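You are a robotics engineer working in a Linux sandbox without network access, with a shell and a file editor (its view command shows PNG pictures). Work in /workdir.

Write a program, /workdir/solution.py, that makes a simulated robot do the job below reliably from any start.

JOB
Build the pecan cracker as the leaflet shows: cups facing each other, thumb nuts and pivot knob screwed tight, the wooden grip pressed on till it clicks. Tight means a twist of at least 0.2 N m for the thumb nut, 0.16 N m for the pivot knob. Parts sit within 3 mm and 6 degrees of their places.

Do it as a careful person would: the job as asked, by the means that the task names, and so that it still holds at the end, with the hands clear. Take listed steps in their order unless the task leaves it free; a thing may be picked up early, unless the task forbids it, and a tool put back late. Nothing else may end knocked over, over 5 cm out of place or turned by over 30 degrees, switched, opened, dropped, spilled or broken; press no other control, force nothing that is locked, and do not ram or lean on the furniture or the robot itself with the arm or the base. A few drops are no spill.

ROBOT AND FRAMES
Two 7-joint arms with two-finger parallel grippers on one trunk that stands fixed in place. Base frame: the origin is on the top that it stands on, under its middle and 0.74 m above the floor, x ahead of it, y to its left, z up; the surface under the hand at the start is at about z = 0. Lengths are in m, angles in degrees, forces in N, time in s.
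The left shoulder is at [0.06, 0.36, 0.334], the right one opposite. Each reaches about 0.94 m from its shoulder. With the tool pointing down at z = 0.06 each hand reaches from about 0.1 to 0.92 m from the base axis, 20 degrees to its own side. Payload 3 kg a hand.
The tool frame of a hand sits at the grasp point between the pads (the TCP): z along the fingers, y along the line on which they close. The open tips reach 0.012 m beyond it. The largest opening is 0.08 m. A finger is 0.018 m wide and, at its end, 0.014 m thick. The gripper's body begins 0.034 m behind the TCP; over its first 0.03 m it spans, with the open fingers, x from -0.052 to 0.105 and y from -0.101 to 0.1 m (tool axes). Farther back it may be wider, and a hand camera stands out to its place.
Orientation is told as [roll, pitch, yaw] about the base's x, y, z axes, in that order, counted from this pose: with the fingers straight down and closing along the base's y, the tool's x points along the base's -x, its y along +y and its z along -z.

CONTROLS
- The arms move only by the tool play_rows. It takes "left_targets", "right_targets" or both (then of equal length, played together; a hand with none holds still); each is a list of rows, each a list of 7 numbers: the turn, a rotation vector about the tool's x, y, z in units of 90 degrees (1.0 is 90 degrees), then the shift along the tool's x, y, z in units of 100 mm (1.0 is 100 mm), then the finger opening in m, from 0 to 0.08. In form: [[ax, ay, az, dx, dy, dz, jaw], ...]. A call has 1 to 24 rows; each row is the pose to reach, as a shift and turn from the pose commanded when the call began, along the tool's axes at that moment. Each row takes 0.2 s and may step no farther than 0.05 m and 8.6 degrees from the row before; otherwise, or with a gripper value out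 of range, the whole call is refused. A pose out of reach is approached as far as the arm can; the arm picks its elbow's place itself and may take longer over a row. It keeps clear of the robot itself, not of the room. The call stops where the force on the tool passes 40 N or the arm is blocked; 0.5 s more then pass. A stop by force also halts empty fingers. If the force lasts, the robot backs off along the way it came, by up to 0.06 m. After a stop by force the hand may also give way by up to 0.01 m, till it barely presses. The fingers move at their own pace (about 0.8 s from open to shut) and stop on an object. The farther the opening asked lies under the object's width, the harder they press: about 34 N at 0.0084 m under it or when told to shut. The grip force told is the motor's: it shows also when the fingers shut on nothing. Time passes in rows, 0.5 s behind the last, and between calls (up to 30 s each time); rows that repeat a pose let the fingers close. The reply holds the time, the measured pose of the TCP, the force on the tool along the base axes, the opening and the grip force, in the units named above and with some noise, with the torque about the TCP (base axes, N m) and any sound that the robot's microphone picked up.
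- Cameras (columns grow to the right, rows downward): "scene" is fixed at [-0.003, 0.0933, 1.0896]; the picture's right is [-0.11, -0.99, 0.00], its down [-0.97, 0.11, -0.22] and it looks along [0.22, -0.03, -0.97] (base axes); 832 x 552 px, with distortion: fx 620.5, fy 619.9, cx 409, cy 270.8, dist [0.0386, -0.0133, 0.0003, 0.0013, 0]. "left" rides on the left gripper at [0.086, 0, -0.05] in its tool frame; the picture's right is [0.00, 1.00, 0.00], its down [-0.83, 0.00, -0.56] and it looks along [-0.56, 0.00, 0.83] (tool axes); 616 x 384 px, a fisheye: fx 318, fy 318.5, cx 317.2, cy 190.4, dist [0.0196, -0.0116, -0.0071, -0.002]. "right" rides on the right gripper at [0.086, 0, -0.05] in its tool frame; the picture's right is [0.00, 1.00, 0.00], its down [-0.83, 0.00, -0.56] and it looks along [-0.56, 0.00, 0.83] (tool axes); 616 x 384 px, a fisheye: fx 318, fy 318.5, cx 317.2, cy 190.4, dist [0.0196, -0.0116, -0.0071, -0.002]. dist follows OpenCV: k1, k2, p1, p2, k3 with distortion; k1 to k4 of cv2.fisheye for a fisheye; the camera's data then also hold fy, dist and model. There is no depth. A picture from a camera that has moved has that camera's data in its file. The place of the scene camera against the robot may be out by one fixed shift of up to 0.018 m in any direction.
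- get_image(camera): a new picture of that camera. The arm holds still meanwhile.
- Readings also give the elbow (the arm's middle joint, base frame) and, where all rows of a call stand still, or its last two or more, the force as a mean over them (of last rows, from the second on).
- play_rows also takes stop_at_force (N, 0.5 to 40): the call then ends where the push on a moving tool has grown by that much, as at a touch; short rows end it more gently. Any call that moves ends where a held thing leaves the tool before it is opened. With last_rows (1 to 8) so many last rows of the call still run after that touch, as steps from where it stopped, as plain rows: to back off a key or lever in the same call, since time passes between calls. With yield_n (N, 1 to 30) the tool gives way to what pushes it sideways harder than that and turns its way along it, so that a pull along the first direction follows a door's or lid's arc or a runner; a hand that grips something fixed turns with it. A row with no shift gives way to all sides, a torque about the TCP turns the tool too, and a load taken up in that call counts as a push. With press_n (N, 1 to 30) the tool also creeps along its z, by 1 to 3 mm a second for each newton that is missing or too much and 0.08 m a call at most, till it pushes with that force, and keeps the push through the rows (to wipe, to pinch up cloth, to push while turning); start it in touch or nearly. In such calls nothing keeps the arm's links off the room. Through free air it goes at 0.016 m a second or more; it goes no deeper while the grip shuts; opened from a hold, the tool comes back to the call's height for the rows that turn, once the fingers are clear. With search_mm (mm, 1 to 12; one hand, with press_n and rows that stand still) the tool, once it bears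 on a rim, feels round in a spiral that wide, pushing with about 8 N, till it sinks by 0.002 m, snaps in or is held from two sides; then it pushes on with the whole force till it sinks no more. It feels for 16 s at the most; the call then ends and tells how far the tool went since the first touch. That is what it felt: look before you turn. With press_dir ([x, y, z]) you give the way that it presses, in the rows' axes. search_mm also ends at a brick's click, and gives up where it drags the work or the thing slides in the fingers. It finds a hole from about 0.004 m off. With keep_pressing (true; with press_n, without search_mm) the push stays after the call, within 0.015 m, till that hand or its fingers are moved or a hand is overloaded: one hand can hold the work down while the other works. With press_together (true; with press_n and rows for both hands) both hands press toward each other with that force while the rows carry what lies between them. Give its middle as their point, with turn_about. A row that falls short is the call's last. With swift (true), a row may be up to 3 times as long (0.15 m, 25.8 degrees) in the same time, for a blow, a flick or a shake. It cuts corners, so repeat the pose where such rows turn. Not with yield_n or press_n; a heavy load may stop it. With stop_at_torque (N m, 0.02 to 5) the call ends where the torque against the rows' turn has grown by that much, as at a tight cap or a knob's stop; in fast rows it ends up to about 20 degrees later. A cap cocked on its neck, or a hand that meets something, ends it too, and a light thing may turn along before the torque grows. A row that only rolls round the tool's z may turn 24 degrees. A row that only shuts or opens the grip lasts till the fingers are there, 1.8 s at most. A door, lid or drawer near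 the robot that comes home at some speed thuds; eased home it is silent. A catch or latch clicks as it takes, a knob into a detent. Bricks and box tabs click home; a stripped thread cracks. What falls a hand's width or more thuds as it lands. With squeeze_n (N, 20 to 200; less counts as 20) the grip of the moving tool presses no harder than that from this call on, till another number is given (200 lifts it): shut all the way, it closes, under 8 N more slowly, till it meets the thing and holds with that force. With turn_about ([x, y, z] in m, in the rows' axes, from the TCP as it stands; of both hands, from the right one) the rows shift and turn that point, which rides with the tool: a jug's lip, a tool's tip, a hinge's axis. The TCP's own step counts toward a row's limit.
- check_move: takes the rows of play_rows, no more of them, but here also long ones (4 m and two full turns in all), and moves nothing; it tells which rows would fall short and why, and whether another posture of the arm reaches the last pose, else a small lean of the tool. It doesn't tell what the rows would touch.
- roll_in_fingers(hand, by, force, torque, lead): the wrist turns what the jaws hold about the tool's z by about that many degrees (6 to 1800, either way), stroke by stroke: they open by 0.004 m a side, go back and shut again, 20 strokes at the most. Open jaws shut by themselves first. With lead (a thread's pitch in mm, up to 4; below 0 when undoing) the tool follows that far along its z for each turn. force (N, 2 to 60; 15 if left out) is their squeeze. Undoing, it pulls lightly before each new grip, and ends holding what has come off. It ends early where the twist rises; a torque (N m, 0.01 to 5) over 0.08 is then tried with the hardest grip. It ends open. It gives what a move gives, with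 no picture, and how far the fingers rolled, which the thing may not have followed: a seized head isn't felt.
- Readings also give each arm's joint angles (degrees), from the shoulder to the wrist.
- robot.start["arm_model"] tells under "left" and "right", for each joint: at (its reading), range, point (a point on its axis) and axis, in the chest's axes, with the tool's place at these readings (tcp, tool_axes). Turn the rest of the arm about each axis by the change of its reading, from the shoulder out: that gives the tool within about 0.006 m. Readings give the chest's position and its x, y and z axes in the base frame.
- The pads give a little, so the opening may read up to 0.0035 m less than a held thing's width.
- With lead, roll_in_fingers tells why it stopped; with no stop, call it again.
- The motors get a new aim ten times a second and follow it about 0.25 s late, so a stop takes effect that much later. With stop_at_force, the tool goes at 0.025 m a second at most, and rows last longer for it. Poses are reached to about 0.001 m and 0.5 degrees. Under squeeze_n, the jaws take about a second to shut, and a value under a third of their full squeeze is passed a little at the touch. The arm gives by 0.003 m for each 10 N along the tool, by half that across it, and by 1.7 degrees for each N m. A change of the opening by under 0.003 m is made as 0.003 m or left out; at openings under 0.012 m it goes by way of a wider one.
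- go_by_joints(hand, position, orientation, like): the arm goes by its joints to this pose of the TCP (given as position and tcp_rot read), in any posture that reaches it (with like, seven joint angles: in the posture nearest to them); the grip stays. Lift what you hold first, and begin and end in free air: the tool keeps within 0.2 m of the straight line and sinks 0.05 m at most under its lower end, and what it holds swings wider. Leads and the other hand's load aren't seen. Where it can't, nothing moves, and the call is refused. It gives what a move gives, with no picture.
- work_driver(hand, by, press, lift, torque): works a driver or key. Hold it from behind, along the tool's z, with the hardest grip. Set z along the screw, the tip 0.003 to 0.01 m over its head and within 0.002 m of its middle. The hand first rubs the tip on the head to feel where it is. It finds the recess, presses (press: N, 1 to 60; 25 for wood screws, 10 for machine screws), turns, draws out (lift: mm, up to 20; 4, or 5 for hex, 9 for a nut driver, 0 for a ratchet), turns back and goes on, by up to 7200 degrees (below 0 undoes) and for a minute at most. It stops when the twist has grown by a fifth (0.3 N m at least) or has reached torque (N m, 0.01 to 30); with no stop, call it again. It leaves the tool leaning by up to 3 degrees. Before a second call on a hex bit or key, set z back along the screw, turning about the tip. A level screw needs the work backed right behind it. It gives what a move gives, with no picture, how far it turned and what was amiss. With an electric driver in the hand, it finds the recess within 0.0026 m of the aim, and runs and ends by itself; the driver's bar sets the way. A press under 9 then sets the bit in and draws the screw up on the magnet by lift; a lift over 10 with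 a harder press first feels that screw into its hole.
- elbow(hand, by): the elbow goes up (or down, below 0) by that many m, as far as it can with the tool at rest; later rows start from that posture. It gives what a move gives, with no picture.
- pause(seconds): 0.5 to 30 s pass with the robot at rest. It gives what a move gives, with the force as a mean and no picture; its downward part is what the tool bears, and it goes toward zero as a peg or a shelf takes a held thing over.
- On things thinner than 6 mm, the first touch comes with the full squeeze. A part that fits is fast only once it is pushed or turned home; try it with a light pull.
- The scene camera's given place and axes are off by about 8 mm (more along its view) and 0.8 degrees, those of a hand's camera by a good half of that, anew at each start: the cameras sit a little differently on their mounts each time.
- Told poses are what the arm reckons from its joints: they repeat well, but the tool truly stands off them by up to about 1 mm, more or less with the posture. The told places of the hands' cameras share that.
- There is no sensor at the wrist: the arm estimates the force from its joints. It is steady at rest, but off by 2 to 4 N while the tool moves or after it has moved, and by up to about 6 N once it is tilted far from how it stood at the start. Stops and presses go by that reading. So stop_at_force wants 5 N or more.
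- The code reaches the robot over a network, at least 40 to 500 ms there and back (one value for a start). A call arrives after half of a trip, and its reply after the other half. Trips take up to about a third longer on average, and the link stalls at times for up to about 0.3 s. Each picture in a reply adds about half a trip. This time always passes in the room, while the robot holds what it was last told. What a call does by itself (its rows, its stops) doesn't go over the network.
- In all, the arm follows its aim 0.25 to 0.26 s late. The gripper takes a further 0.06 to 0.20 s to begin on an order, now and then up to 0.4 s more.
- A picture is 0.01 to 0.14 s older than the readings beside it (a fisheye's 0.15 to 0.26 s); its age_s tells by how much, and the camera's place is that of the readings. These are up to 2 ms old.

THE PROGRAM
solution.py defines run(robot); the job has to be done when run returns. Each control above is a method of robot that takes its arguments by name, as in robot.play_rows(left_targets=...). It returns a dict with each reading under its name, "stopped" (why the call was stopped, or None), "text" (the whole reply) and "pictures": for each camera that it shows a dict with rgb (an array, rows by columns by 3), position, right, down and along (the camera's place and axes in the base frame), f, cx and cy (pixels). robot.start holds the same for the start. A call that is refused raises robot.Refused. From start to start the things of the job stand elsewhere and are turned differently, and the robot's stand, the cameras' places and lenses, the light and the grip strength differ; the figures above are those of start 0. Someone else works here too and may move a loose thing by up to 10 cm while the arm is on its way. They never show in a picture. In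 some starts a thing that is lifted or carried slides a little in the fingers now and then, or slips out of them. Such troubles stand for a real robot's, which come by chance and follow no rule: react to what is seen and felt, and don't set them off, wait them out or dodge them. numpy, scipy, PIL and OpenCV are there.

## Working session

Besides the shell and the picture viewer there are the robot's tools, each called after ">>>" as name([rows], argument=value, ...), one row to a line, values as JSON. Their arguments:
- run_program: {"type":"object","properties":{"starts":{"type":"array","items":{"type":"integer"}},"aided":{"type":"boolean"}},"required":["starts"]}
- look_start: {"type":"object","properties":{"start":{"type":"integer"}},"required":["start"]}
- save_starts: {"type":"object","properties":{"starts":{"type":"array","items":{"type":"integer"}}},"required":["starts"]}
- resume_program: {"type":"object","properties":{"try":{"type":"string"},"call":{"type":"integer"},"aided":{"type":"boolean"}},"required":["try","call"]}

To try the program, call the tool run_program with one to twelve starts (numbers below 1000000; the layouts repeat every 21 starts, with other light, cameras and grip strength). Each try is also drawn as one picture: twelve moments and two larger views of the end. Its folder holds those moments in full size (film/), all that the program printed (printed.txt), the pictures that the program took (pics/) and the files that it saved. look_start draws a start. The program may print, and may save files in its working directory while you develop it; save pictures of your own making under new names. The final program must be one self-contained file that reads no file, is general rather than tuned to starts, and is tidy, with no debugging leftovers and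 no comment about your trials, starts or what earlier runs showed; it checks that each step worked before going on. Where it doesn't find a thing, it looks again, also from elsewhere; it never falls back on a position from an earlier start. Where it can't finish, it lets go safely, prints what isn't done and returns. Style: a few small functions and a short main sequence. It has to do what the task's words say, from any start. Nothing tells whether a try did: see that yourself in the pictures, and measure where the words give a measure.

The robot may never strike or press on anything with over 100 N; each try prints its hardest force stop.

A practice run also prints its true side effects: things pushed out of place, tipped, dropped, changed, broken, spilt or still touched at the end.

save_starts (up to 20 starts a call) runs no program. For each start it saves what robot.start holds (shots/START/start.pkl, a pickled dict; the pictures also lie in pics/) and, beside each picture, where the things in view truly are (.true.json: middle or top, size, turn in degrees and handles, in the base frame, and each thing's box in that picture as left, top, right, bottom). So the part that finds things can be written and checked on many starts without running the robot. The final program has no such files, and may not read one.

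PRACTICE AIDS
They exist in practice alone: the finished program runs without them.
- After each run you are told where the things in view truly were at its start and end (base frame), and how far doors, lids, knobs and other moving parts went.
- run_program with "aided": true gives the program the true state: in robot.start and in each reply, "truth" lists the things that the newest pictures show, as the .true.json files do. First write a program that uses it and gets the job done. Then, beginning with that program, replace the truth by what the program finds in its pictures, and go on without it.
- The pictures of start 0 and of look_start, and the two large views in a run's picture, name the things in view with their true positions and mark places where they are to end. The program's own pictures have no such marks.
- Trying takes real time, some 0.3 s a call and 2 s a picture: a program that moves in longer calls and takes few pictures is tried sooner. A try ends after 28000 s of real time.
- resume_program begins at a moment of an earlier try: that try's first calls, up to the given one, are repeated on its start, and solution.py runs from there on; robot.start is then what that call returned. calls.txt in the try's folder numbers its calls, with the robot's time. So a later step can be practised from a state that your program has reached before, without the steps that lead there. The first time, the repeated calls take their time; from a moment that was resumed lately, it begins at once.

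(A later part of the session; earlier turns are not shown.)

```bash
cd /workdir && cat src/a_geometry.py src/b_parts.py
```

```text
"""Builds the pecan cracker.

The hand cameras are calibrated on the cracker's base, and the parts are found by fitting their solid models to
the pictures. Each part is then fetched by whichever arm reaches it, fitted in the leaflet's order and checked.
Models are written in mm; poses are 4 x 4 matrices in m.
"""
import copy
import itertools
from dataclasses import dataclass, field, replace

import cv2
import numpy as np
from scipy.spatial.distance import cdist
from scipy.spatial.transform import Rotation

MM = 1e-3
inv, norm = np.linalg.inv, np.linalg.norm


class Trouble(Exception):
    """A step did not work out; it may be tried again."""


# ---------------------------------------------------------------- geometry

def pose(point=(0, 0, 0), axes=np.eye(3)):
    T = np.eye(4)
    T[:3, :3], T[:3, 3] = axes, point
    return T


def shift(x=0, y=0, z=0):
    return pose(np.array([x, y, z]) * MM)


def turn(axes, degrees):
    return pose(axes=Rotation.from_euler(axes, degrees, degrees=True).as_matrix())


def nudge(v):
    """The pose of a small shift (m) and rotation vector (rad)."""
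    return pose(v[:3], Rotation.from_rotvec(v[3:6]).as_matrix())


def apply(T, points):
    return np.asarray(points) @ T[:3, :3].T + T[:3, 3]


def unit(v):
    return v / (norm(v, axis=-1, keepdims=True) + 1e-12)


def angle(T):
    return np.degrees(Rotation.from_matrix(T[:3, :3]).magnitude())


def heading(T):
    return np.degrees(np.arctan2(T[1, 0] - T[0, 1], T[0, 0] + T[1, 1]))


DOWN = turn('y', 180)


def hand_pose(point, yaw=0, tilt=0):
    """A tool pose with the fingers down; a positive tilt leans the hand away from its camera."""
    return pose(point) @ turn('z', yaw) @ turn('y', tilt) @ DOWN


def circle(x, y, d):
    a = np.radians(np.arange(0, 360, 15))
    return np.c_[x + d / 2 * np.cos(a), y + d / 2 * np.sin(a)]


def rectangle(x, y, w, h, r=0):
    corners = np.array([(1, 1), (-1, 1), (-1, -1), (1, -1)])[:, None] * (w / 2 - r, h / 2 - r)
    a = np.radians(np.arange(4)[:, None] * 90 + np.linspace(0, 90, 5 if r else 1))
    return (corners + r * np.stack([np.cos(a), np.sin(a)], -1)).reshape(-1, 2) + (x, y)


def level(outline, z):
    return np.c_[outline, np.full(len(outline), z)] * MM


def box(x, y, w, h, z0, z1, r=0):
    """A solid is a stack of rings of corner points."""
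    return np.stack([level(rectangle(x, y, w, h, r), z) for z in (z0, z1)])


def lathe(x, y, *profile):
    return np.stack([level(circle(x, y, d), z) for z, d in profile])


def rod(x, y, d, z0, z1):
    return lathe(x, y, (z0, d), (z1, d))


def pin(x, y, d, z0, z1, chamfer, tip):
    return lathe(x, y, (z0, d), (z1 - chamfer, d), (z1, tip))


def face_normals(solid):
    """Outward normals by band and side, with the end faces as the first and the last band."""
    sides = unit(np.cross(np.roll(solid[:-1], -1, 1) - solid[:-1], solid[1:] - solid[:-1]))
    ends = [unit(np.cross(ring - ring[0], np.roll(ring, -1, 0) - ring[0]).sum(0)) for ring in solid[[0, -1]]]
    return np.concatenate([-ends[0] + 0 * sides[:1], sides, ends[1] + 0 * sides[:1]])


class Model:
    """Convex solids and the rims of their holes, with points sampled along all edges."""

    def __init__(self, solids, rims=(), spacing=2 * MM):
        self.solids, self.rims, self.planes = solids, rims, []
        edges = []
        for number, solid in enumerate(solids):
            n = face_normals(solid)
            normals = np.vstack([n[0, :1], n[1:-1].reshape(-1, 3), n[-1, :1]])
            self.planes.append((normals, (solid.reshape(-1, 3) @ normals.T).max(0)))
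            edges += [(solid, np.roll(solid, -1, 1), n[:-1], n[1:], number),
                      (solid[:-1], solid[1:], np.roll(n[1:-1], 1, 1), n[1:-1], number)]
        for rim, normal in rims:
            n = 0 * rim + normal
            edges.append((rim, np.roll(rim, -1, 0), n, n, -1))
        a, b, n1, n2 = (np.concatenate([e[k].reshape(-1, 3) for e in edges]) for k in range(4))
        owner = np.concatenate([np.full(e[0].size // 3, e[4]) for e in edges])
        length = norm(b - a, axis=1)
        count = np.maximum(1, np.round(length / spacing)).astype(int)
        i = np.repeat(np.arange(len(a)), count)
        along = np.concatenate([(np.arange(k) + 0.5) / k for k in count])
        self.points, self.tangents = a[i] + (b - a)[i] * along[:, None], unit(b - a)[i]
        self.n1, self.n2, self.owner, self.length = n1[i], n2[i], owner[i], (length / count)[i]
        self.sharp = ((self.n1 * self.n2).sum(1) < 0.6) | (self.owner < 0)
        self.middle = (self.points.min(0) + self.points.max(0)) / 2
        # Edges on which a solid stands are blurred by shadows and mirror images, so they count less.
        outward = unit(self.n1 + self.n2)
        foot = (np.minimum(self.n1[:, 2], self.n2[:, 2]) < -0.99) & (self.owner >= 0)
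        self.trust = np.where(foot, 0.2, 1)
        self.probes = self.points + 0.3 * MM * outward * np.where(foot[:, None], (1, 1, -1), 1)

    def hides(self, points, eye, owner=-1):
        """Which of the points lie in a solid, or behind one as seen from the eye."""
        hidden = np.zeros(len(points), bool)
        for number, (normals, offsets) in enumerate(self.planes):
            here, there = points @ normals.T - offsets, eye @ normals.T - offsets
            t = here / (here - there + 1e-12)
            enter = np.where(here > 0, np.where(there < 0, t, 2), 0).max(1)
            leave = np.where((here <= 0) & (there > 0), t, 1).min(1)
            hidden |= (enter < leave) & (owner != number)
        return hidden

    def visible(self, eye):
        """The indices of the points on outlines and sharp edges that the eye sees."""
        front1, front2 = (((eye - self.points) * n).sum(1) > 0 for n in (self.n1, self.n2))
        i = np.flatnonzero((front1 != front2) | (front1 & self.sharp))
        return i[~self.hides(self.probes[i], eye, self.owner[i])]


def skin(solids, spacing):
    """Points spread over the solids' surfaces."""
    quads = []
    for solid in solids:
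        closed = np.concatenate([0 * solid[:1] + solid[0].mean(0), solid, 0 * solid[:1] + solid[-1].mean(0)])
        turned = np.roll(closed, -1, 1)
        quads += list(np.stack([closed[:-1], turned[:-1], closed[1:], turned[1:]], 2).reshape(-1, 4, 3))
    points = []
    for a, b, c, d in quads:
        u, v = (np.linspace(0, 1, 2 + int(max(norm(e), norm(f)) / spacing))
                for e, f in ((b - a, d - c), (c - a, d - b)))
        u, v = u[:, None, None], v[None, :, None]
        points.append(((a + (b - a) * u) * (1 - v) + (c + (d - c) * u) * v).reshape(-1, 3))
    points = np.vstack(points)
    return points[np.unique(np.round(points / (0.7 * spacing)), axis=0, return_index=True)[1]]
# ---------------------------------------------------------------- the kit

UP = np.array([0, 0, 1.0])
ONE_WAY = [np.eye(4)]
TWO_WAYS = [turn('z', a) for a in (0, 180)]
ANY_WAY = [turn('z', a) for a in range(0, 360, 15)]


@dataclass(eq=False)
class Thing:
    name: str
    model: Model
    colour: str                     # of its first solids, one word each
    turns: list                     # the turns about its z that leave it alike
    seat: np.ndarray = None         # its place on the base
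    entry: float = 0                # how far over its seat it meets its guide, mm
    pinch: tuple = None             # x, y, z of the finger tips as it lies, when it is taken to be fitted, mm
    yaws: tuple = (0,)              # the hand's yaws that suit the pinch
    width: float = 0                # between the jaws, mm
    pitch: float = 0                # of its thread, mm
    clicks: bool = False            # whether it is pressed on
    guide: str = None               # the part that it goes on, where that has play
    needs: tuple = ()               # the parts that have to stand right for it
    lying: np.ndarray = field(default_factory=lambda: np.eye(4))
    pose: np.ndarray = None
    fitted: bool = False

    def lies_on_side(self):
        return self.lying[2, 2] < 0.9

    def middle(self):
        return apply(self.pose, self.model.middle)

    def error(self, T, target):
        """How far one pose is from another, in mm and degrees, leaving out turns that make no difference."""
        off = inv(target) @ T
        distance = norm(apply(off, self.model.middle) - self.model.middle) / MM
        if self.turns is ANY_WAY:
            return distance, np.degrees(np.arccos(np.clip(off[2, 2], -1, 1)))
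        return distance, min(angle(off @ other) for other in self.turns)

    def is_near(self, T, target, mm, degrees):
        return all(np.less(self.error(T, target), (mm, degrees)))


def holes(z, d, *places):
    return [(level(circle(x, y, d), z), UP) for x, y in places]


def ring(d, height, hole, boss=0):
    return Model([rod(0, 0, d, boss, height)] + [rod(0, 0, 12, 0, boss)] * (boss > 0), holes(height, hole, (0, 0)))


def cup(x0, x1, z):
    return apply(shift(z=z) @ turn('y', 90), rod(0, 0, 17.7, x0, x1))


def base_model():
    solids = [box(0, 0, 300, 160, 0, 19), box(0, 0, 279.6, 139.7, 19, 27), box(18.3, 0, 52.5, 19, 27, 38.6),
              pin(-104.1, 0, 6, 27, 68.5, 1.9, 4.1), rod(110, 42, 12, 27, 57), pin(110, 42, 7.6, 57, 66.8, 1.9, 6),
              box(110, -60, 38.8, 11.7, 27, 47)]
    for s in (-1, 1):
        solids += [box(12.9, s * 24.75, 29.6, 30.1, 27, 57.3), pin(12.9, s * 28, 6, 57.3, 76, 1.9, 4.1),
                   box(-106.2, s * 23.25, 35.2, 4.5, 27, 31.6), box(-54.1, s * 48.6, 35.4, 4.6, 27, 31.6),
                   box(-81.6, s * 37, 2.3, 11.4, 27, 31.6), box(-26.6, s * 37, 2.3, 11.4, 27, 31.6),
                   box(110 + s * 22.1, -60, 5.4, 11.7, 27, 54.8)]
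    return Model(solids, spacing=3 * MM)


def leaflet_model():
    sheet = apply(shift(y=-96) @ turn('x', 55), box(0, 161, 420, 322, -2, 0))
    return Model([sheet], spacing=8 * MM)


def kit():
    """The parts in the leaflet's order."""
    bead = np.stack([level(rectangle(0, 0, 47.3 + 2.4 * np.cos(a), 87.1 + 2.4 * np.cos(a), 4.5), 10.4 + 1.2 * np.sin(a))
                     for a in np.radians((-60, -20, 20, 60, 90))])
    pan = Model([bead, box(0, 0, 48.4, 88.2, 0, 9.4, 4)], [(level(rectangle(0, 0, 44.8, 84.6, 2.2), 10.8), UP)])
    anvil = Model([box(0, 0, 40, 40, 0, 32, 3.2), cup(20, 30, 20.6)], holes(32, 7.9, (0, 0)))
    ram = Model([box(0, 0, 89, 17.7, 0, 18), cup(-54.7, -44.5, 9), pin(34.8, 0, 8, 18, 34.2, 3.2, 3.9)])
    keeper = Model([box(0, 0, 30, 80, 0, 8, 3)], holes(8, 7.8, (0, -28), (0, 28)))
    lever = Model([rod(0, 0, 32, 0, 10), box(0, -86, 15.7, 148, 0, 10)]
                  + [pin(0, y, 8, 10, 26, 3.3, 3.8) for y in (-42, -150)], holes(10, 12.8, (0, 0)))
    link = Model([box(0, 0, 75, 20, 0, 8, 5)], holes(8, 9.5, (-27.5, 0), (27.5, 0)))
    grip = Model([lathe(0, 0, (6, 17.7), (15, 23.8), (23.6, 28), (33, 25.7), (39, 17.2)), rod(0, 0, 17.8, 0, 7)],
                 [(level(circle(0, 0, 9), 0), -UP)])
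    guard = Model([box(0, 0, 41, 81, 40.5, 42.5), rod(0, 0, 13.7, 42.5, 56.7)]
                  + [box(0, y, 41, 2, 0, 40.5) for y in (-39.5, 39.5)])
    nuts = [Thing('thumb nut', ring(25.6, 14, 6.4, 4), 'brass', ANY_WAY, seat, entry, (0, 0, 3), (0,), 26, 1)
            for seat, entry in ((shift(-104.1, 0, 59), 9.5), (shift(12.9, 28, 65.7), 10.3),
                                (shift(12.9, -28, 65.7), 10.3))]
    return [
        Thing('shell pan', pan, 'steel', TWO_WAYS, shift(-54.1, 0, 27), 5, (0, 18, 6.5), (90,), 50),
        Thing('anvil', anvil, 'red brass', ONE_WAY, shift(-104.1, 0, 27), 41.5, (0, 0, 14), (0, 180), 40),
        Thing('ram', ram, 'steel brass', ONE_WAY, shift(20.2, 0, 38.6), 19, (20, 0, 4), (0, 180), 18),
        Thing('keeper plate', keeper, 'black', TWO_WAYS, shift(12.9, 0, 57.7), 19, (0, 0, 2), (90,), 30),
        *nuts,
        Thing('spacer', ring(28, 20, 12.9), 'white', ANY_WAY, shift(110, 42, 27), 40, (0, 0, 9), (0,), 28),
        Thing('lever', lever, 'red', ONE_WAY, shift(110, 42, 47), 20, (0, -66, 2), (90, -90), 16),
        Thing('pivot knob', ring(33.6, 15, 8.5, 4), 'black', ANY_WAY, shift(110, 42, 57), 9.8, (0, 0, 3), (0,), 34, 1.25),
        Thing('toggle link', link, 'steel', TWO_WAYS, shift(82.5, 0, 57), 16, (0, 0, 2), (0,), 20,
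              needs=('ram', 'lever')),
        Thing('grip', grip, 'brown', ANY_WAY, shift(110, -108, 57), 18, (4, 0, 3), (0,), 28, clicks=True, guide='lever',
              needs=('lever',), lying=shift(z=14) @ turn('y', 90) @ shift(z=-20)),
        Thing('shell guard', guard, 'orange', TWO_WAYS, shift(-54.1, 0, 28.5), 10, (0, 0, 45), (0, 45, 90, 135), 14,
              guide='shell pan', needs=('lever', 'ram'))]
```

```bash
cd /workdir && cat src/d_arms.py src/e_room.py
```

```text
# ---------------------------------------------------------------- the arms

def hand_boxes(opening):
    """The middles and half sizes of the boxes that make up a hand, in its own frame."""
    w = opening / 2
    spans = [(-20, 20, -103, 103, -60, -34), (-28, 28, -103, 103, -107, -55), (-54, -28, -17, 17, -81, -42),
             (72, 113, -16, 16, -84, -47), (25, 85, -16, 16, -100, -68), (-48, 48, -92, 92, -145, -105)]
    for s in (-1, 1):
        spans += [(-9, 9, s * w, s * (w + 14), -6, 12), (-10, 10, s * w, s * (w + 20), -15, -6),
                  (-10.5, 10.5, s * w, s * (w + 26), -34, -15)]
    spans = np.reshape(spans, (-1, 3, 2)) * MM
    return spans.mean(2), abs(spans[..., 1] - spans[..., 0]) / 2


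def gap_to_boxes(tools, boxes, balls):
    """For each tool pose, how far the boxes stay from the balls (x, y, z, radius)."""
    gaps = np.full(len(tools), 0.1)
    for i, tool in enumerate(tools):
        local = (balls[:, :3] - tool[:3, 3]) @ tool[:3, :3]
        near = norm(local - (0, 0, -0.06), axis=1) - balls[:, 3] < 0.2
        if near.any():
            beyond = abs(local[near, None] - boxes[0]) - boxes[1]
            outside = norm(np.maximum(beyond, 0), axis=2) + np.minimum(beyond.max(2), 0)
            gaps[i] = (outside.min(1) - balls[near, 3]).min()
    return gaps


def lowest(tools, boxes):
    rise = tools[:, 2, :3]
    return tools[:, 2, 3] + (rise @ boxes[0].T - abs(rise) @ boxes[1].T).min(1)


def as_balls(points, radius=0):
    return np.c_[points, np.full(len(points), radius)]


def stand():
    """Balls that cover the arms' feet and the pole between them, with the margin that the robot keeps."""
    groups = [([lathe(0, 0, (0, 100), (50, 100), (90, 80)), box(-25, 0, 190, 50, 88, 112)], 2)]
    for y in (-360, 360):
        foot = np.stack([level(rectangle(19, y, 216, 170, 60), 18), level(rectangle(35, y, 166, 116, 55), 140)])
        groups += [([box(19, y, 226, 190, 0, 18, 45), foot], 30), ([rod(60, y, 116, 100, 400)], 25)]
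    pole = as_balls(np.linspace((-0.01, 0, 0.11), (-0.17, 0, 0.9), 50), 0.024)
    return np.vstack([pole] + [as_balls(skin(solids, (8 + mm / 2) * MM), mm * MM) for solids, mm in groups])


class Arm:
    """One arm with its gripper and camera."""

    def __init__(self, robot, side):
        self.robot, self.side, self.sign = robot, side, 1 if side == 'left' else -1
        model, chest = robot.start['arm_model'][side], np.array(robot.start['chest position'])
        self.zero, self.limits = np.array(model['at']), np.array(model['range']).T
        self.pivots, self.axes = model['point'] + chest, unit(np.array(model['axis']))
        self.home = pose(model['tcp'] + chest, Rotation.from_matrix(np.array(model['tool_axes']).T).as_matrix())
        self.shape = self.link_balls()
        self.mount, self.opening, self.load, self.held = np.eye(4), 80, None, None
        rest = hand_pose((0.42, 0.5 * self.sign, 0.42))
        self.rest = self.solve(rest[None], np.array(self.seeds(rest)[:1], float))[0][0]
        self.read(robot.start)

    def link_balls(self):
        """Balls along the links: the joint that carries each, its place and its radius."""
        shoulder, _, upper, elbow, wrist, _, flange = self.pivots
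        axes, hub = self.axes, flange + 0.107 * -self.home[:3, 2]
        chains = [(1, shoulder - 0.07 * axes[1], shoulder + 0.07 * axes[1], 0.062), (2, shoulder, upper, 0.065),
                  (3, elbow - 0.06 * axes[3], elbow + 0.06 * axes[3], 0.062), (4, elbow, wrist, 0.07),
                  (4, wrist - 0.075 * axes[5], wrist + 0.075 * axes[5], 0.057),
                  (5, hub + 0.04 * self.home[:3, 2], hub - 0.04 * self.home[:3, 2], 0.052)]
        return np.array([(joint, *point, radius) for joint, a, b, radius in chains
                         for point in np.linspace(a, b, 2 + int(norm(b - a) / 0.045))])

    def frames(self, q):
        """How each link has moved since the start, for each row of joint angles."""
        T = np.tile(np.eye(4), (len(q), 7, 1, 1))
        turns = np.radians(q - self.zero)[..., None] * self.axes
        T[..., :3, :3] = Rotation.from_rotvec(turns.reshape(-1, 3)).as_matrix().reshape(-1, 7, 3, 3)
        T[..., :3, 3] = self.pivots - (T[..., :3, :3] @ self.pivots[..., None])[..., 0]
        for joint in range(1, 7):
            T[:, joint] = T[:, joint - 1] @ T[:, joint]
        return T

    def tools(self, q):
        return self.frames(q)[:, 6] @ self.home

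    def balls(self, q):
        T = self.frames(q)[:, self.shape[:, 0].astype(int)]
        middles = (T[..., :3, :3] @ self.shape[:, 1:4, None])[..., 0] + T[..., :3, 3]
        return np.concatenate([middles, 0 * middles[..., :1] + self.shape[:, 4:]], -1)

    def link_gaps(self, q, obstacles):
        """For each posture, how far the links from the elbow on stay from the obstacles, the table and the shoulder."""
        tall, joints, gaps = obstacles[obstacles[:, 2] > 0.04], self.shape[:, 0], []
        for balls in self.balls(q):
            others, links = np.vstack([tall, balls[joints == 1] + (0, 0, 0, 0.02)]), balls[joints > 2]
            nearest = np.minimum((cdist(links[:, :3], others[:, :3]) - others[:, 3]).min(1), links[:, 2] - 0.04)
            gaps.append((nearest - links[:, 3]).min())
        return np.array(gaps)

    def solve(self, goals, q):
        """Joint angles near q for each goal, and whether they reach it well within the joints' ranges."""
        low, high = self.limits + ((5,), (-5,))
        for step in range(25):
            T = self.frames(q)
            tools = T[:, 6] @ self.home
            twist = Rotation.from_matrix(goals[:, :3, :3] @ tools[:, :3, :3].transpose(0, 2, 1)).as_rotvec()
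            error = np.c_[goals[:, :3, 3] - tools[:, :3, 3], 0.3 * twist]
            axes = (T[..., :3, :3] @ self.axes[..., None])[..., 0]
            pivots = (T[..., :3, :3] @ self.pivots[..., None])[..., 0] + T[..., :3, 3]
            J = np.concatenate([np.cross(axes, tools[:, None, :3, 3] - pivots), 0.3 * axes], 2)
            J[:, :6] *= np.where((q[:, :6] <= low[:6]) | (q[:, :6] >= high[:6]), 0.1, 1)[..., None]
            change = J @ np.linalg.solve(J.transpose(0, 2, 1) @ J + 1e-4 * np.eye(6), error[..., None])
            change = np.degrees(change[..., 0])
            if step == 0:
                change = np.outer(np.degrees((twist * axes[:, 6]).sum(1)), np.arange(7) == 6)
            q = q + change * np.minimum(1, (25 if step else 180) / (abs(change).max(1, keepdims=True) + 1e-9))
            q[:, :6] = np.clip(q[:, :6], low[:6], high[:6])
        q[:, 6] = (q[:, 6] - self.limits[0, 6]) % 360 + self.limits[0, 6]
        return q, (norm(error, axis=1) < 0.5 * MM) & (q[:, 6] > low[6]) & (q[:, 6] < high[6])

    def seeds(self, goal):
        x, y, _ = goal[:3, 3] - 0.2 * goal[:3, 2] - self.pivots[0]
        bearing = np.degrees(np.arctan2(y, x)) * self.axes[0, 2]
        return [(bearing - swing, 25, swing, 120, roll, 60, -45)
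                for swing, roll in ((0, 0), (40, 0), (-40, 0), (80, 0), (-80, 0), (0, 90), (0, -90))]

    def strain(self, q):
        """Grows as a posture gets awkward or nears the end of a joint's range."""
        room = np.minimum(q - self.limits[0], self.limits[1] - q)
        return (np.exp(-(room - 5) / 8).sum(-1) + (q[..., 2] / 120) ** 2 + (q[..., 4] / 120) ** 2
                + np.exp(-(q[..., 3] - 35) / 10))

    def read(self, reply):
        get = lambda name: np.array(reply[f'{self.side}_{name}'])
        self.tool = pose(get('position')) @ turn('xyz', get('tcp_rot')) @ DOWN
        self.q, self.width = get('joint angles'), get('width') / MM
        self.force, self.twist = get('contact_force'), -get('wrist_torque') @ self.tool[:3, 2]
        return reply

    def call(self, control, **arguments):
        try:
            return self.read(getattr(self.robot, control)(**arguments))
        except self.robot.Refused as refusal:
            raise Trouble(f'{control} was refused: {refusal}') from None

    def rows(self, goal, step):
        """Rows along the straight way to the goal, at most step mm apart."""
        way = inv(self.tool) @ goal
        twist = Rotation.from_matrix(way[:3, :3]).as_rotvec(degrees=True)
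        count = np.clip(np.ceil(max(norm(way[:3, 3]) / MM / step, norm(twist) / 7)), 1, 24)
        return [[*(t * twist / 90).tolist(), *(t * way[:3, 3] * 10).tolist(), self.opening * MM]
                for t in np.arange(1, count + 1) / count]

    def play(self, rows, **options):
        return self.call('play_rows', **{f'{self.side}_targets': rows}, **options)

    def follow(self, rows, **options):
        """Plays the rows, and returns whether they ran in full."""
        reply = self.play(rows, **options)
        return not reply['stopped'] and 'out of reach' not in reply['text']

    def slide(self, goal, step=20, **options):
        return self.follow(self.rows(goal, step), **options)

    def move(self, goal, within=2, step=20, **options):
        """Goes straight to the goal, and corrects until it is within so many mm."""
        for _ in range(4):
            reply = self.play(self.rows(goal, step), **options)
            if reply['stopped']:
                raise Trouble('the hand met something')
            miss = norm(self.tool[:3, 3] - goal[:3, 3]) / MM
            if miss < within or 'out of reach' in reply['text']:
                break
        if miss > 2:
            raise Trouble('the hand does not reach there')

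    def jaws(self, opening):
        self.opening = float(np.clip(opening, 0, 80))
        self.play(self.rows(self.tool, 1))

    def roll(self, degrees, step=23, **options):
        """Turns the hand about its fingers; clockwise, which lowers the last joint's angle, if positive."""
        turns = np.linspace(0, degrees, 2 + int(abs(degrees) / step))[1:]
        if not self.follow([[0, 0, a / 90, 0, 0, 0, self.opening * MM] for a in turns], **options):
            raise Trouble('the hand cannot turn')

    def swing(self, q):
        """Goes to the posture by the joints; where that is refused, the tool follows the same path in rows."""
        path = self.tools(np.linspace(self.q, q, 2 + int(abs(q - self.q).max() / 20)))
        orientation = Rotation.from_matrix((path[-1] @ DOWN)[:3, :3]).as_euler('xyz', degrees=True)
        try:
            reply = self.read(self.robot.go_by_joints(hand=self.side, position=path[-1, :3, 3].tolist(),
                                                      orientation=orientation.tolist(), like=q.tolist()))
        except self.robot.Refused:
            for goal in path[1:]:
                self.move(goal)
        else:
            if reply['stopped']:
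                raise Trouble('the arm was stopped')

    def gaps(self, q, obstacles):
        """For each posture, how far the arm, the hand and its load stay from the obstacles and the table."""
        tools = self.tools(q)
        bodies = [(tools, hand_boxes(self.width))]
        if self.load:
            model = self.load.model
            bodies.append((tools @ self.held, (model.middle[None], np.ptp(model.points, 0)[None] / 2)))
        return np.min([self.link_gaps(q, obstacles) + 0.005]
                      + [np.minimum(gap_to_boxes(*body, obstacles), lowest(*body)) for body in bodies], 0)

    def look(self):
        self.call('pause', seconds=0.5)
        return View(self.robot.get_image(camera=self.side)['pictures'][self.side], self)
# ---------------------------------------------------------------- getting about

@dataclass
class Way:
    """A tool pose with an opening (mm), and the posture q from which an arm goes straight down to it."""
    arm: Arm
    goal: np.ndarray
    opening: float = 80
    cost: float = 0
    hold: object = None
    q: np.ndarray = None

    def likeness(self, other):
        off = inv(self.goal) @ other.goal
        return (self.arm is other.arm) * np.exp(-norm(off[:3, 3]) / 0.03 - angle(off) / 35)


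def cheapest(ways):
    return sorted(ways, key=lambda way: way.cost)


def price(ways):
    return min([50] + [way.cost for way in ways])


def is_clear(arm, a, b, obstacles):
    """Whether the arm can swing from posture a to b, with room that grows away from both."""
    q = np.linspace(a, b, 3 + int(abs(b - a).max() / 4))
    points = arm.tools(q)[:, :3, 3]
    straight = np.linspace(points[0], points[-1], 30)
    if cdist(points, straight).min(1).max() > 0.17 or points[:, 2].min() < points[[0, -1], 2].min() - 0.04:
        return False
    gaps = arm.gaps(q, obstacles)
    ends = gaps[[0, -1]] - 0.2 * abs(gaps[[0, -1]]) + 0.05 * cdist(points, points[[0, -1]])
    return (gaps >= np.minimum(0.02, ends.min(1))).all()


def way_out(arm, q, obstacles):
    """Postures that lead from q, step by step, to where there is more room."""
    steps = 0.04 * unit(np.array(list(itertools.product((-1, 0, 1), (-1, 0, 1), (0, 1)))))
    trail = [q]
    for _ in range(5):
        tool = arm.tools(trail[-1][None])[0]
        near, reached = arm.solve(np.array([pose(step) @ tool for step in steps]), np.tile(trail[-1], (len(steps), 1)))
        near = near[reached & (abs(near - trail[-1]).max(1) < 30)]
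        best = near[np.argsort(-arm.gaps(near, obstacles))] if len(near) else []
        trail += list(itertools.islice((b for b in best if is_clear(arm, trail[-1], b, obstacles)), 1))
        if arm.gaps(trail[-1][None], obstacles) > 0.05:
            break
    return trail


def detours(arm, a, b):
    """Lists of postures to pass between a and b: none, then higher and wider ones."""
    ends = np.array([a, b])
    yield []
    for height in (0.2, 0.33):
        tools = arm.tools(ends)
        tools[:, 2, 3] = np.maximum(tools[:, 2, 3], height)
        raised, reached = arm.solve(tools, ends)
        first, last = np.where(reached[:, None], raised, ends)
        yield from ([first], [last], [first, last])
        for share in (0.5, 0, 1):
            hub = np.r_[(first[0] + first[2] + last[0] + last[2]) / 2, -10, 0, 135, 0, 55,
                        first[6] + share * (last[6] - first[6])]
            yield from ([hub], [first, hub], [hub, last], [first, hub, last])


def routes(arm, q, obstacles):
    """Lists of postures that lead the arm to q, the simplest first."""
    if arm.gaps(arm.q[None], obstacles) > 0:
        yield from ([arm.q, *between, q] for between in itertools.islice(detours(arm, arm.q, q), 4))
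    out, back = (way_out(arm, end, obstacles) for end in (arm.q, q))
    yield from (out + between + back[::-1] for between in detours(arm, out[-1], back[-1]))


class Room:
    """The robot and what it knows of the things round it."""

    def __init__(self, robot):
        self.arms, self.stand, self.parts = [Arm(robot, side) for side in ('left', 'right')], stand(), kit()
        self.base = Thing('base', base_model(), 'green', ONE_WAY)
        self.leaflet = Thing('leaflet', leaflet_model(), 'white', ONE_WAY)
        self.skins = {thing: skin(thing.model.solids, (16 if thing is self.leaflet else 6) * MM)
                      for thing in (self.base, self.leaflet, *self.parts)}
        self.tried, self.base_lost = [], False

    def other(self, arm):
        return self.arms[arm is self.arms[0]]

    def part(self, name):
        return next(part for part in self.parts if part.name == name)

    def seat(self, part):
        return self.base.pose @ part.seat

    def target(self, part):
        """The seat, shifted as far as the part's guide stands off its own."""
        seat = self.seat(part)
        if part.guide:
            guide = self.part(part.guide)
            seat[:2, 3] = (guide.pose @ inv(guide.seat) @ part.seat)[:2, 3]
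        return seat

    def fitted(self):
        return [part for part in self.parts if part.fitted]

    def set_base(self, T):
        for part in self.fitted():
            part.pose = T @ inv(self.base.pose) @ part.pose
        self.base.pose = T

    def gap_round(self, part):
        """How many mm a part lies from the nearest other thing."""
        return min(cdist(apply(part.pose, self.skins[part]), apply(thing.pose, points)).min()
                   for thing, points in self.skins.items() if thing is not part and thing.pose is not None) / MM

    def obstacles(self, arm, skip=None, parked=False):
        """Balls for everything that this arm has to keep off; the other arm as it stands, or parked."""
        other = self.other(arm)
        q = (other.rest if parked else other.q)[None]
        hand = as_balls(apply(other.tools(q)[0], np.outer(np.linspace(0, -0.1, 3), UP)), 0.11)
        things = [as_balls(apply(thing.pose, points), 6 * MM * (thing is self.leaflet))
                  for thing, points in self.skins.items()
                  if thing.pose is not None and thing not in (skip, arm.load, other.load)]
        return np.vstack([self.stand, other.balls(q)[0] + (0, 0, 0, 0.015), hand, *things])

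    def feasible(self, wishes, rise, margin, skip=None):
        """Those of an arm's ways that are open from rise mm above, with their postures, the best first."""
        arm = wishes[0].arm
        obstacles, free = self.obstacles(arm, skip, parked=True), []
        for way in wishes:
            boxes, gap = hand_boxes(way.opening), 100
            for height in np.linspace(0, rise, 1 + int(rise / 25)):
                if gap > margin:
                    gap = min(gap, gap_to_boxes([shift(z=height) @ way.goal], boxes, obstacles)[0] / MM)
            if gap > margin and lowest(way.goal[None], boxes) > 0.5 * MM:
                free.append(replace(way, cost=way.cost + 3 * np.exp((margin - gap) / 2)))
        if not free:
            return []
        seeds = np.array([arm.seeds(way.goal) for way in free], float)
        which = np.repeat(np.arange(len(free)), seeds.shape[1])
        goals = np.array([way.goal for way in free])[which]
        low, reached = arm.solve(goals, seeds.reshape(-1, 7))
        high, reached_high = arm.solve(shift(z=rise) @ goals, low)
        strain = np.maximum(arm.strain(low), arm.strain(high))
        best = {}
        for i in sorted(np.flatnonzero(reached & reached_high & (abs(high - low).max(1) < 30)), key=strain.__getitem__):
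            way = free[which[i]]
            if which[i] not in best or way.cost + strain[i] < best[which[i]].cost - 0.2:
                gap = arm.link_gaps(np.array([low[i], high[i]]), obstacles).min() / MM
                cost = way.cost + strain[i] + 2.5 * np.exp((12 - gap) / 10) + 5 * sum(map(way.likeness, self.tried))
                if gap > 5 and (which[i] not in best or cost < best[which[i]].cost):
                    best[which[i]] = replace(way, q=high[i], cost=cost)
        return cheapest(best.values())

    def travel(self, arm, q):
        obstacles = self.obstacles(arm)
        for route in routes(arm, q, obstacles):
            if all(is_clear(arm, a, b, obstacles) for a, b in zip(route, route[1:])):
                for posture in route:
                    if abs(posture - arm.q).max() > 0.5:
                        arm.swing(posture)
                return
        raise Trouble('there is no free way for the arm')

    def park(self, arm):
        if abs(arm.q - arm.rest).max() > 10:
            self.travel(arm, arm.rest)

    def go(self, ways):
        """Takes the first of the ways that is open, and returns it."""
        trouble = Trouble('the place is out of reach')
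        for _ in range(5):
            if not ways:
                break
            way = ways[0]
            self.park(self.other(way.arm))
            self.tried.append(way)
            try:
                self.travel(way.arm, way.q)
                return way
            except Trouble as error:
                trouble, ways = error, [other for other in ways if way.likeness(other) < 0.5]
        raise trouble

    def look_from(self, arm, goals):
        """A picture from one of the goals, in a list that is empty if none can be reached."""
        try:
            self.go(self.feasible([Way(arm, goal, cost=k) for k, goal in enumerate(goals)], 0, 15))
        except Trouble:
            return []
        return [arm.look()]
```

```bash
cd /workdir && cat src/f_find.py src/g_handle.py
```

```text
# ---------------------------------------------------------------- finding things

LOOKOUTS = [(0.46, 0.14, 0, 34), (0.25, 0.14, -20, 34), (0.14, 0.13, -55, 45), (0.29, 0.38, 0, 42),
            (0.22, 0.56, 40, 40), (0.48, 0.45, 0, 34)]
PLATE = Thing('plate', Model([box(0, 0, 279.6, 139.7, 22, 27)], spacing=4 * MM), 'green', TWO_WAYS)


def find_base(room):
    """Finds the base and the leaflet from high above."""
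    views = []
    for count, (x, y) in enumerate(((0.44, 0.15), (0.44, -0.1), (0.35, -0.3), (0.35, 0.3))):
        views += room.look_from(room.arms[y < -0.2], [hand_pose((x, y, 0.36), 0, 22)])
        if count == 0 or not views:
            continue
        best = {}
        for thing in (room.base, room.leaflet):
            guesses = proposals(thing, thing.lying, views, 3)
            best[thing] = max((fit(thing, T, nearest(views, thing, T, 1), (6, 6, 5), (0, 0, 2), room.fitted())
                               for T in guesses[:1] + [guesses[0] @ turn('z', 180)] * (thing is room.base)),
                              key=lambda found: found[1])
        if min(support for _, support in best.values()) > 0.4:
            room.set_base(shift(z=-best[room.base][0][2, 3] / MM) @ best[room.base][0])
            room.leaflet.pose = shift(z=-best[room.leaflet][0][2, 3] / MM) @ best[room.leaflet][0]
            return
    raise Trouble('the base or the leaflet is not to be seen')


def base_views(room, arm):
    """Pictures of the base from four sides."""
    views = []
    for k, quarter in enumerate((-90, 0, 90, 180)):
        point = apply(room.base.pose, (0.04 * (-1) ** (k // 2), 0, 0.14))
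        x, y, _ = point - arm.pivots[0]
        yaw = np.degrees(np.arctan2(y, x)) - arm.sign * quarter
        views += room.look_from(arm, [hand_pose(point + step, yaw) for step in
                                      ((0, 0, 0), (-0.03, 0, 0.03), (0.04, 0, 0.03), (0, -0.06 * arm.sign, 0.02))])
    return views


def table_views(room, arm, lookouts=LOOKOUTS, height=0.22):
    return [view for x, y, yaw, tilt in lookouts
            for view in room.look_from(arm, [hand_pose((x, arm.sign * y, height), arm.sign * yaw, tilt)])]


def calibrate(room, arm, views):
    """Fits the base's pose and the camera's mount to the views; returns the support."""
    spread = np.r_[spread_of((10, 10, 0), (0, 0, 3)), spread_of(8, 1)]
    for thing, pictures, reaches in ((PLATE, [view.stencil('green') for view in views], (30, 24, 16, 12, 8, 5, 3)),
                                     (room.base, views, (5, 4, 3, 2, 2))):
        x, support = align(thing, pictures, lambda view, x: inv(view.camera @ nudge(x[6:])) @ room.base.pose @ nudge(x),
                           spread, reaches=reaches, search=False)
        room.base.pose, arm.mount = room.base.pose @ nudge(x), arm.mount @ nudge(x[6:])
    return support


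def spot(room, part, views):
    """Looks for the part in the views, away from where other parts are known to be."""
    taken = [other.middle() for other in room.parts if other is not part and other.pose is not None]
    for merit, T in sightings(part, views, [room.base] + room.fitted()):
        if merit > 0.5 and all(norm((apply(T, part.model.middle) - point)[:2]) > 0.015 for point in taken):
            part.pose = T
            return True
    return False


def spot_all(room, views):
    """Finds the loose parts; for those that these views miss it looks from higher up."""
    loose = [part for part in room.parts if not part.fitted and not is_caught(room, part)]
    for part in loose:
        part.pose = None
    missing = [part for part in loose if not spot(room, part, views)]
    if missing:
        views = views + [view for arm in room.arms for view in table_views(room, arm, height=0.3)]
        for part in missing:
            spot(room, part, views)


def survey(room):
    """Calibrates both cameras and finds what lies on the table."""
    for arm in room.arms:
        arm.move(shift(-40, 0, 70) @ arm.tool)
    find_base(room)
    views = []
    for arm in room.arms:
        for attempt in range(3):
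            close, wide = base_views(room, arm), table_views(room, arm)
            if len(close) > 2 and calibrate(room, arm, close + wide) > 0.5:
                break
            arm.mount = np.eye(4)
            find_base(room)
        else:
            raise Trouble('a camera could not be calibrated')
        views += wide
    room.leaflet.pose = fit(room.leaflet, room.leaflet.pose, views, (5, 5, 0), (0, 0, 1))[0]
    spot_all(room, views)


def seek(room, part, point):
    """Looks for a part from more and more places, first over the point."""
    part.pose, views = None, []
    places = [(arm, (x, y, yaw, tilt), height) for height in (0.2, 0.3) for arm in room.arms
              for x, y, yaw, tilt in LOOKOUTS]
    places.sort(key=lambda p: norm((p[1][0] - 0.04, p[0].sign * p[1][1]) - point[:2]) + 10 * p[2])
    for count, (arm, lookout, height) in enumerate(places):
        views += table_views(room, arm, [lookout], height)
        if count in (0, 1, 3, 7, 11, 23) and views and spot(room, part, views):
            return
    raise Trouble('it is nowhere to be seen')


def check_base(room, views):
    """Fits the base anew, since it may have been pushed."""
    if not views:
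        raise Trouble('the base cannot be looked at')
    for mm, degrees in ((1.5, 0.7), (8, 4)):
        T, support = fit(room.base, room.base.pose, views, (mm, mm, 0.7), (0.05, 0.05, degrees), room.fitted())
        room.base_lost = support < 0.4
        if not room.base_lost:
            return room.set_base(T)
    raise Trouble('the base is not where it was')
# ---------------------------------------------------------------- planning grasps

HOVER = 65
LEANS = [(0, 0, 0), (15, 0, 0), (30, 0, 0), (45, 3, 0), (-15, 0, 0), (-25, 5, 3), (50, 9, 0), (57, 11, 10)]


@dataclass
class Hold:
    """A way to take a part: the tool's pose in the part's frame, and the jaws' width on it."""
    tool: np.ndarray
    width: float
    cost: float = 0


def pinch_pose(x, y, tips, yaw, tilt):
    """The tool's pose with the lowest corners of the fingers at the height tips (all in mm)."""
    height = tips + 12 * np.cos(np.radians(tilt)) + 9 * abs(np.sin(np.radians(tilt)))
    return hand_pose(np.array([x, y, height]) * MM, yaw, tilt)


def fitting_holds(part):
    """The holds with which a part can go straight to its seat."""
    if part.lies_on_side():
        return [Hold(inv(part.lying) @ pinch_pose(*part.pinch, yaw, tilt), part.width)
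                for yaw, tilt in ((0, 45), (0, 30), (180, -20), (180, -10))]
    return [Hold(pinch_pose(*part.pinch, yaw, 0), part.width) for yaw in part.yaws]


def rough_holds(part):
    """The holds that do for moving a part to a better place, the surest first."""
    points = apply(part.lying, skin(part.model.solids, 1.5 * MM)) / MM
    middle, top, holds = points.mean(0), points[:, 2].max(), []
    heights = {2, 2 if part.lies_on_side() else max(2, top - 12)}
    for yaw, tips in itertools.product(range(0, 360, 15), heights):
        R = turn('z', yaw)[:2, :2]
        x, y = ((points[points[:, 2] > tips + 2] - middle)[:, :2] @ R).T
        for along in np.arange(-72, 73, 8):
            halves = [y[abs(x - along + side) < 4] for side in (-4, 4)]
            if min(map(len, halves)) < 10:
                continue
            low, high = np.array([(half.min(), half.max()) for half in halves]).T
            width, across = high.max() - low.min(), (high.max() + low.min()) / 2
            slant = (np.ptp(low) + np.ptp(high)) / 16
            if width < 76 and slant < 0.7:
                cost = 8 * slant + np.hypot(along, across) / 15 + 3 * (width < 12) + 2 * (width > 66)
                for tilt, back, least in LEANS:
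                    if least < top - 3:
                        point = middle[:2] + R @ (along + np.sign(tilt) * back, across)
                        holds.append(Hold(inv(part.lying) @ pinch_pose(*point, max(tips, least), yaw, tilt), width,
                                          cost + abs(tilt) / 30 + back / 6 + least / 4))
    return sorted(holds, key=lambda hold: hold.cost)


def dragging_holds(part):
    """The poses with the shut fingers just over the part."""
    points, holds = apply(part.lying, skin(part.model.solids, 1.5 * MM)) / MM, []
    low, high = points[:, :2].min(0), points[:, :2].max(0)
    for share in [(0, 0)] if part.turns is ANY_WAY else itertools.product((-1, 0, 1), repeat=2):
        point = (low + high) / 2 + ((high - low) / 2 - 6) * share
        distances = norm(points[:, :2] - point, axis=1)
        for yaw, tilt in itertools.product(range(0, 360, 15), (0, -20, 25, 45) if distances.min() < 2 else ()):
            back = 12 * np.sin(np.radians(tilt)) - 9 * np.sign(tilt) * np.cos(np.radians(tilt))
            tool = pinch_pose(*point + back * turn('z', yaw)[:2, 0], points[distances < 16, 2].max() + 5, yaw, tilt)
            holds.append(Hold(inv(part.lying) @ tool, 0, abs(tilt) / 45 + norm(share)))
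    return holds


def pick_ways(room, arm, part, holds):
    slacks = ((18, 0), (9, 1), (6, 3))[:3 if len(holds) < 10 else 2] if holds[0].width else ((0, 0),)
    return room.feasible([Way(arm, part.pose @ hold.tool, min(hold.width + slack, 80), hold.cost + cost, hold)
                          for hold in holds for slack, cost in slacks], HOVER, 1.3)


def screwing_pose(room, part, yaw):
    return hand_pose(apply(room.seat(part), (0, 0, 0.015)), yaw)


def open_yaws(room, arm, part):
    """For every fifth degree of yaw, whether the open hand has room round the part's seat."""
    tools = [screwing_pose(room, part, yaw) for yaw in range(0, 360, 5)]
    return gap_to_boxes(tools, hand_boxes(part.width + 16), room.obstacles(arm, part, parked=True)) > MM


def free_turn(arm, yaws, tool, q, sense=1):
    """How many degrees the hand can roll within the open yaws and well within its last joint's range."""
    turns = np.arange(5, sense * (q[6] - arm.limits[int(sense < 0), 6]) - 12, 5)
    free = yaws[np.rint((heading(tool @ DOWN) - sense * turns) / 5).astype(int) % 72]
    return 5 * max(0, int(np.cumprod(free).sum()) - 1)


def seat_ways(room, arm, part, hold, margin=1):
    ways = room.feasible([Way(arm, room.seat(part) @ other @ hold.tool, hold.width + 7, 0, other)
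                          for other in part.turns], part.entry + 30, margin, skip=part)
    if part.pitch and ways:
        yaws = open_yaws(room, arm, part)
        for way in ways:
            way.cost += 200 / (20 + free_turn(arm, yaws, way.goal, way.q))
    return cheapest(ways)


def seating_holds(room, part):
    """For each arm, the holds with which it can fit the part, at the cost of doing so."""
    holds = {arm: [] for arm in room.arms}
    for arm, hold in itertools.product(room.arms, fitting_holds(part)):
        for seat in seat_ways(room, arm, part, hold)[:1]:
            holds[arm] += [Hold(other @ hold.tool, hold.width, seat.cost)
                           for other in (ONE_WAY if part.lies_on_side() else part.turns)]
    return holds


def direct_ways(room, part, holds):
    """The ways to take the part by one of the seating holds, the best first."""
    return cheapest([way for arm in room.arms if holds[arm] for way in pick_ways(room, arm, part, holds[arm])])


def regrip_ways(room, part):
    """The ways to take hold of a part that stands on the base."""
    holds = ([Hold(pinch_pose(0, 0, 16, 0, 0), part.width)] if part.clicks else fitting_holds(part))
    holds = [Hold(other @ hold.tool, hold.width) for hold in holds for other in part.turns]
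    return direct_ways(room, part, dict.fromkeys(room.arms, holds))


def rough_ways(room, part):
    holds, found = rough_holds(part), []
    for k in range(0, len(holds), 30):
        found += direct_ways(room, part, dict.fromkeys(room.arms, holds[k:k + 30]))
        if sum(way.cost < holds[k].cost + 3 for way in found) > 3:
            break
    return cheapest(found)
```

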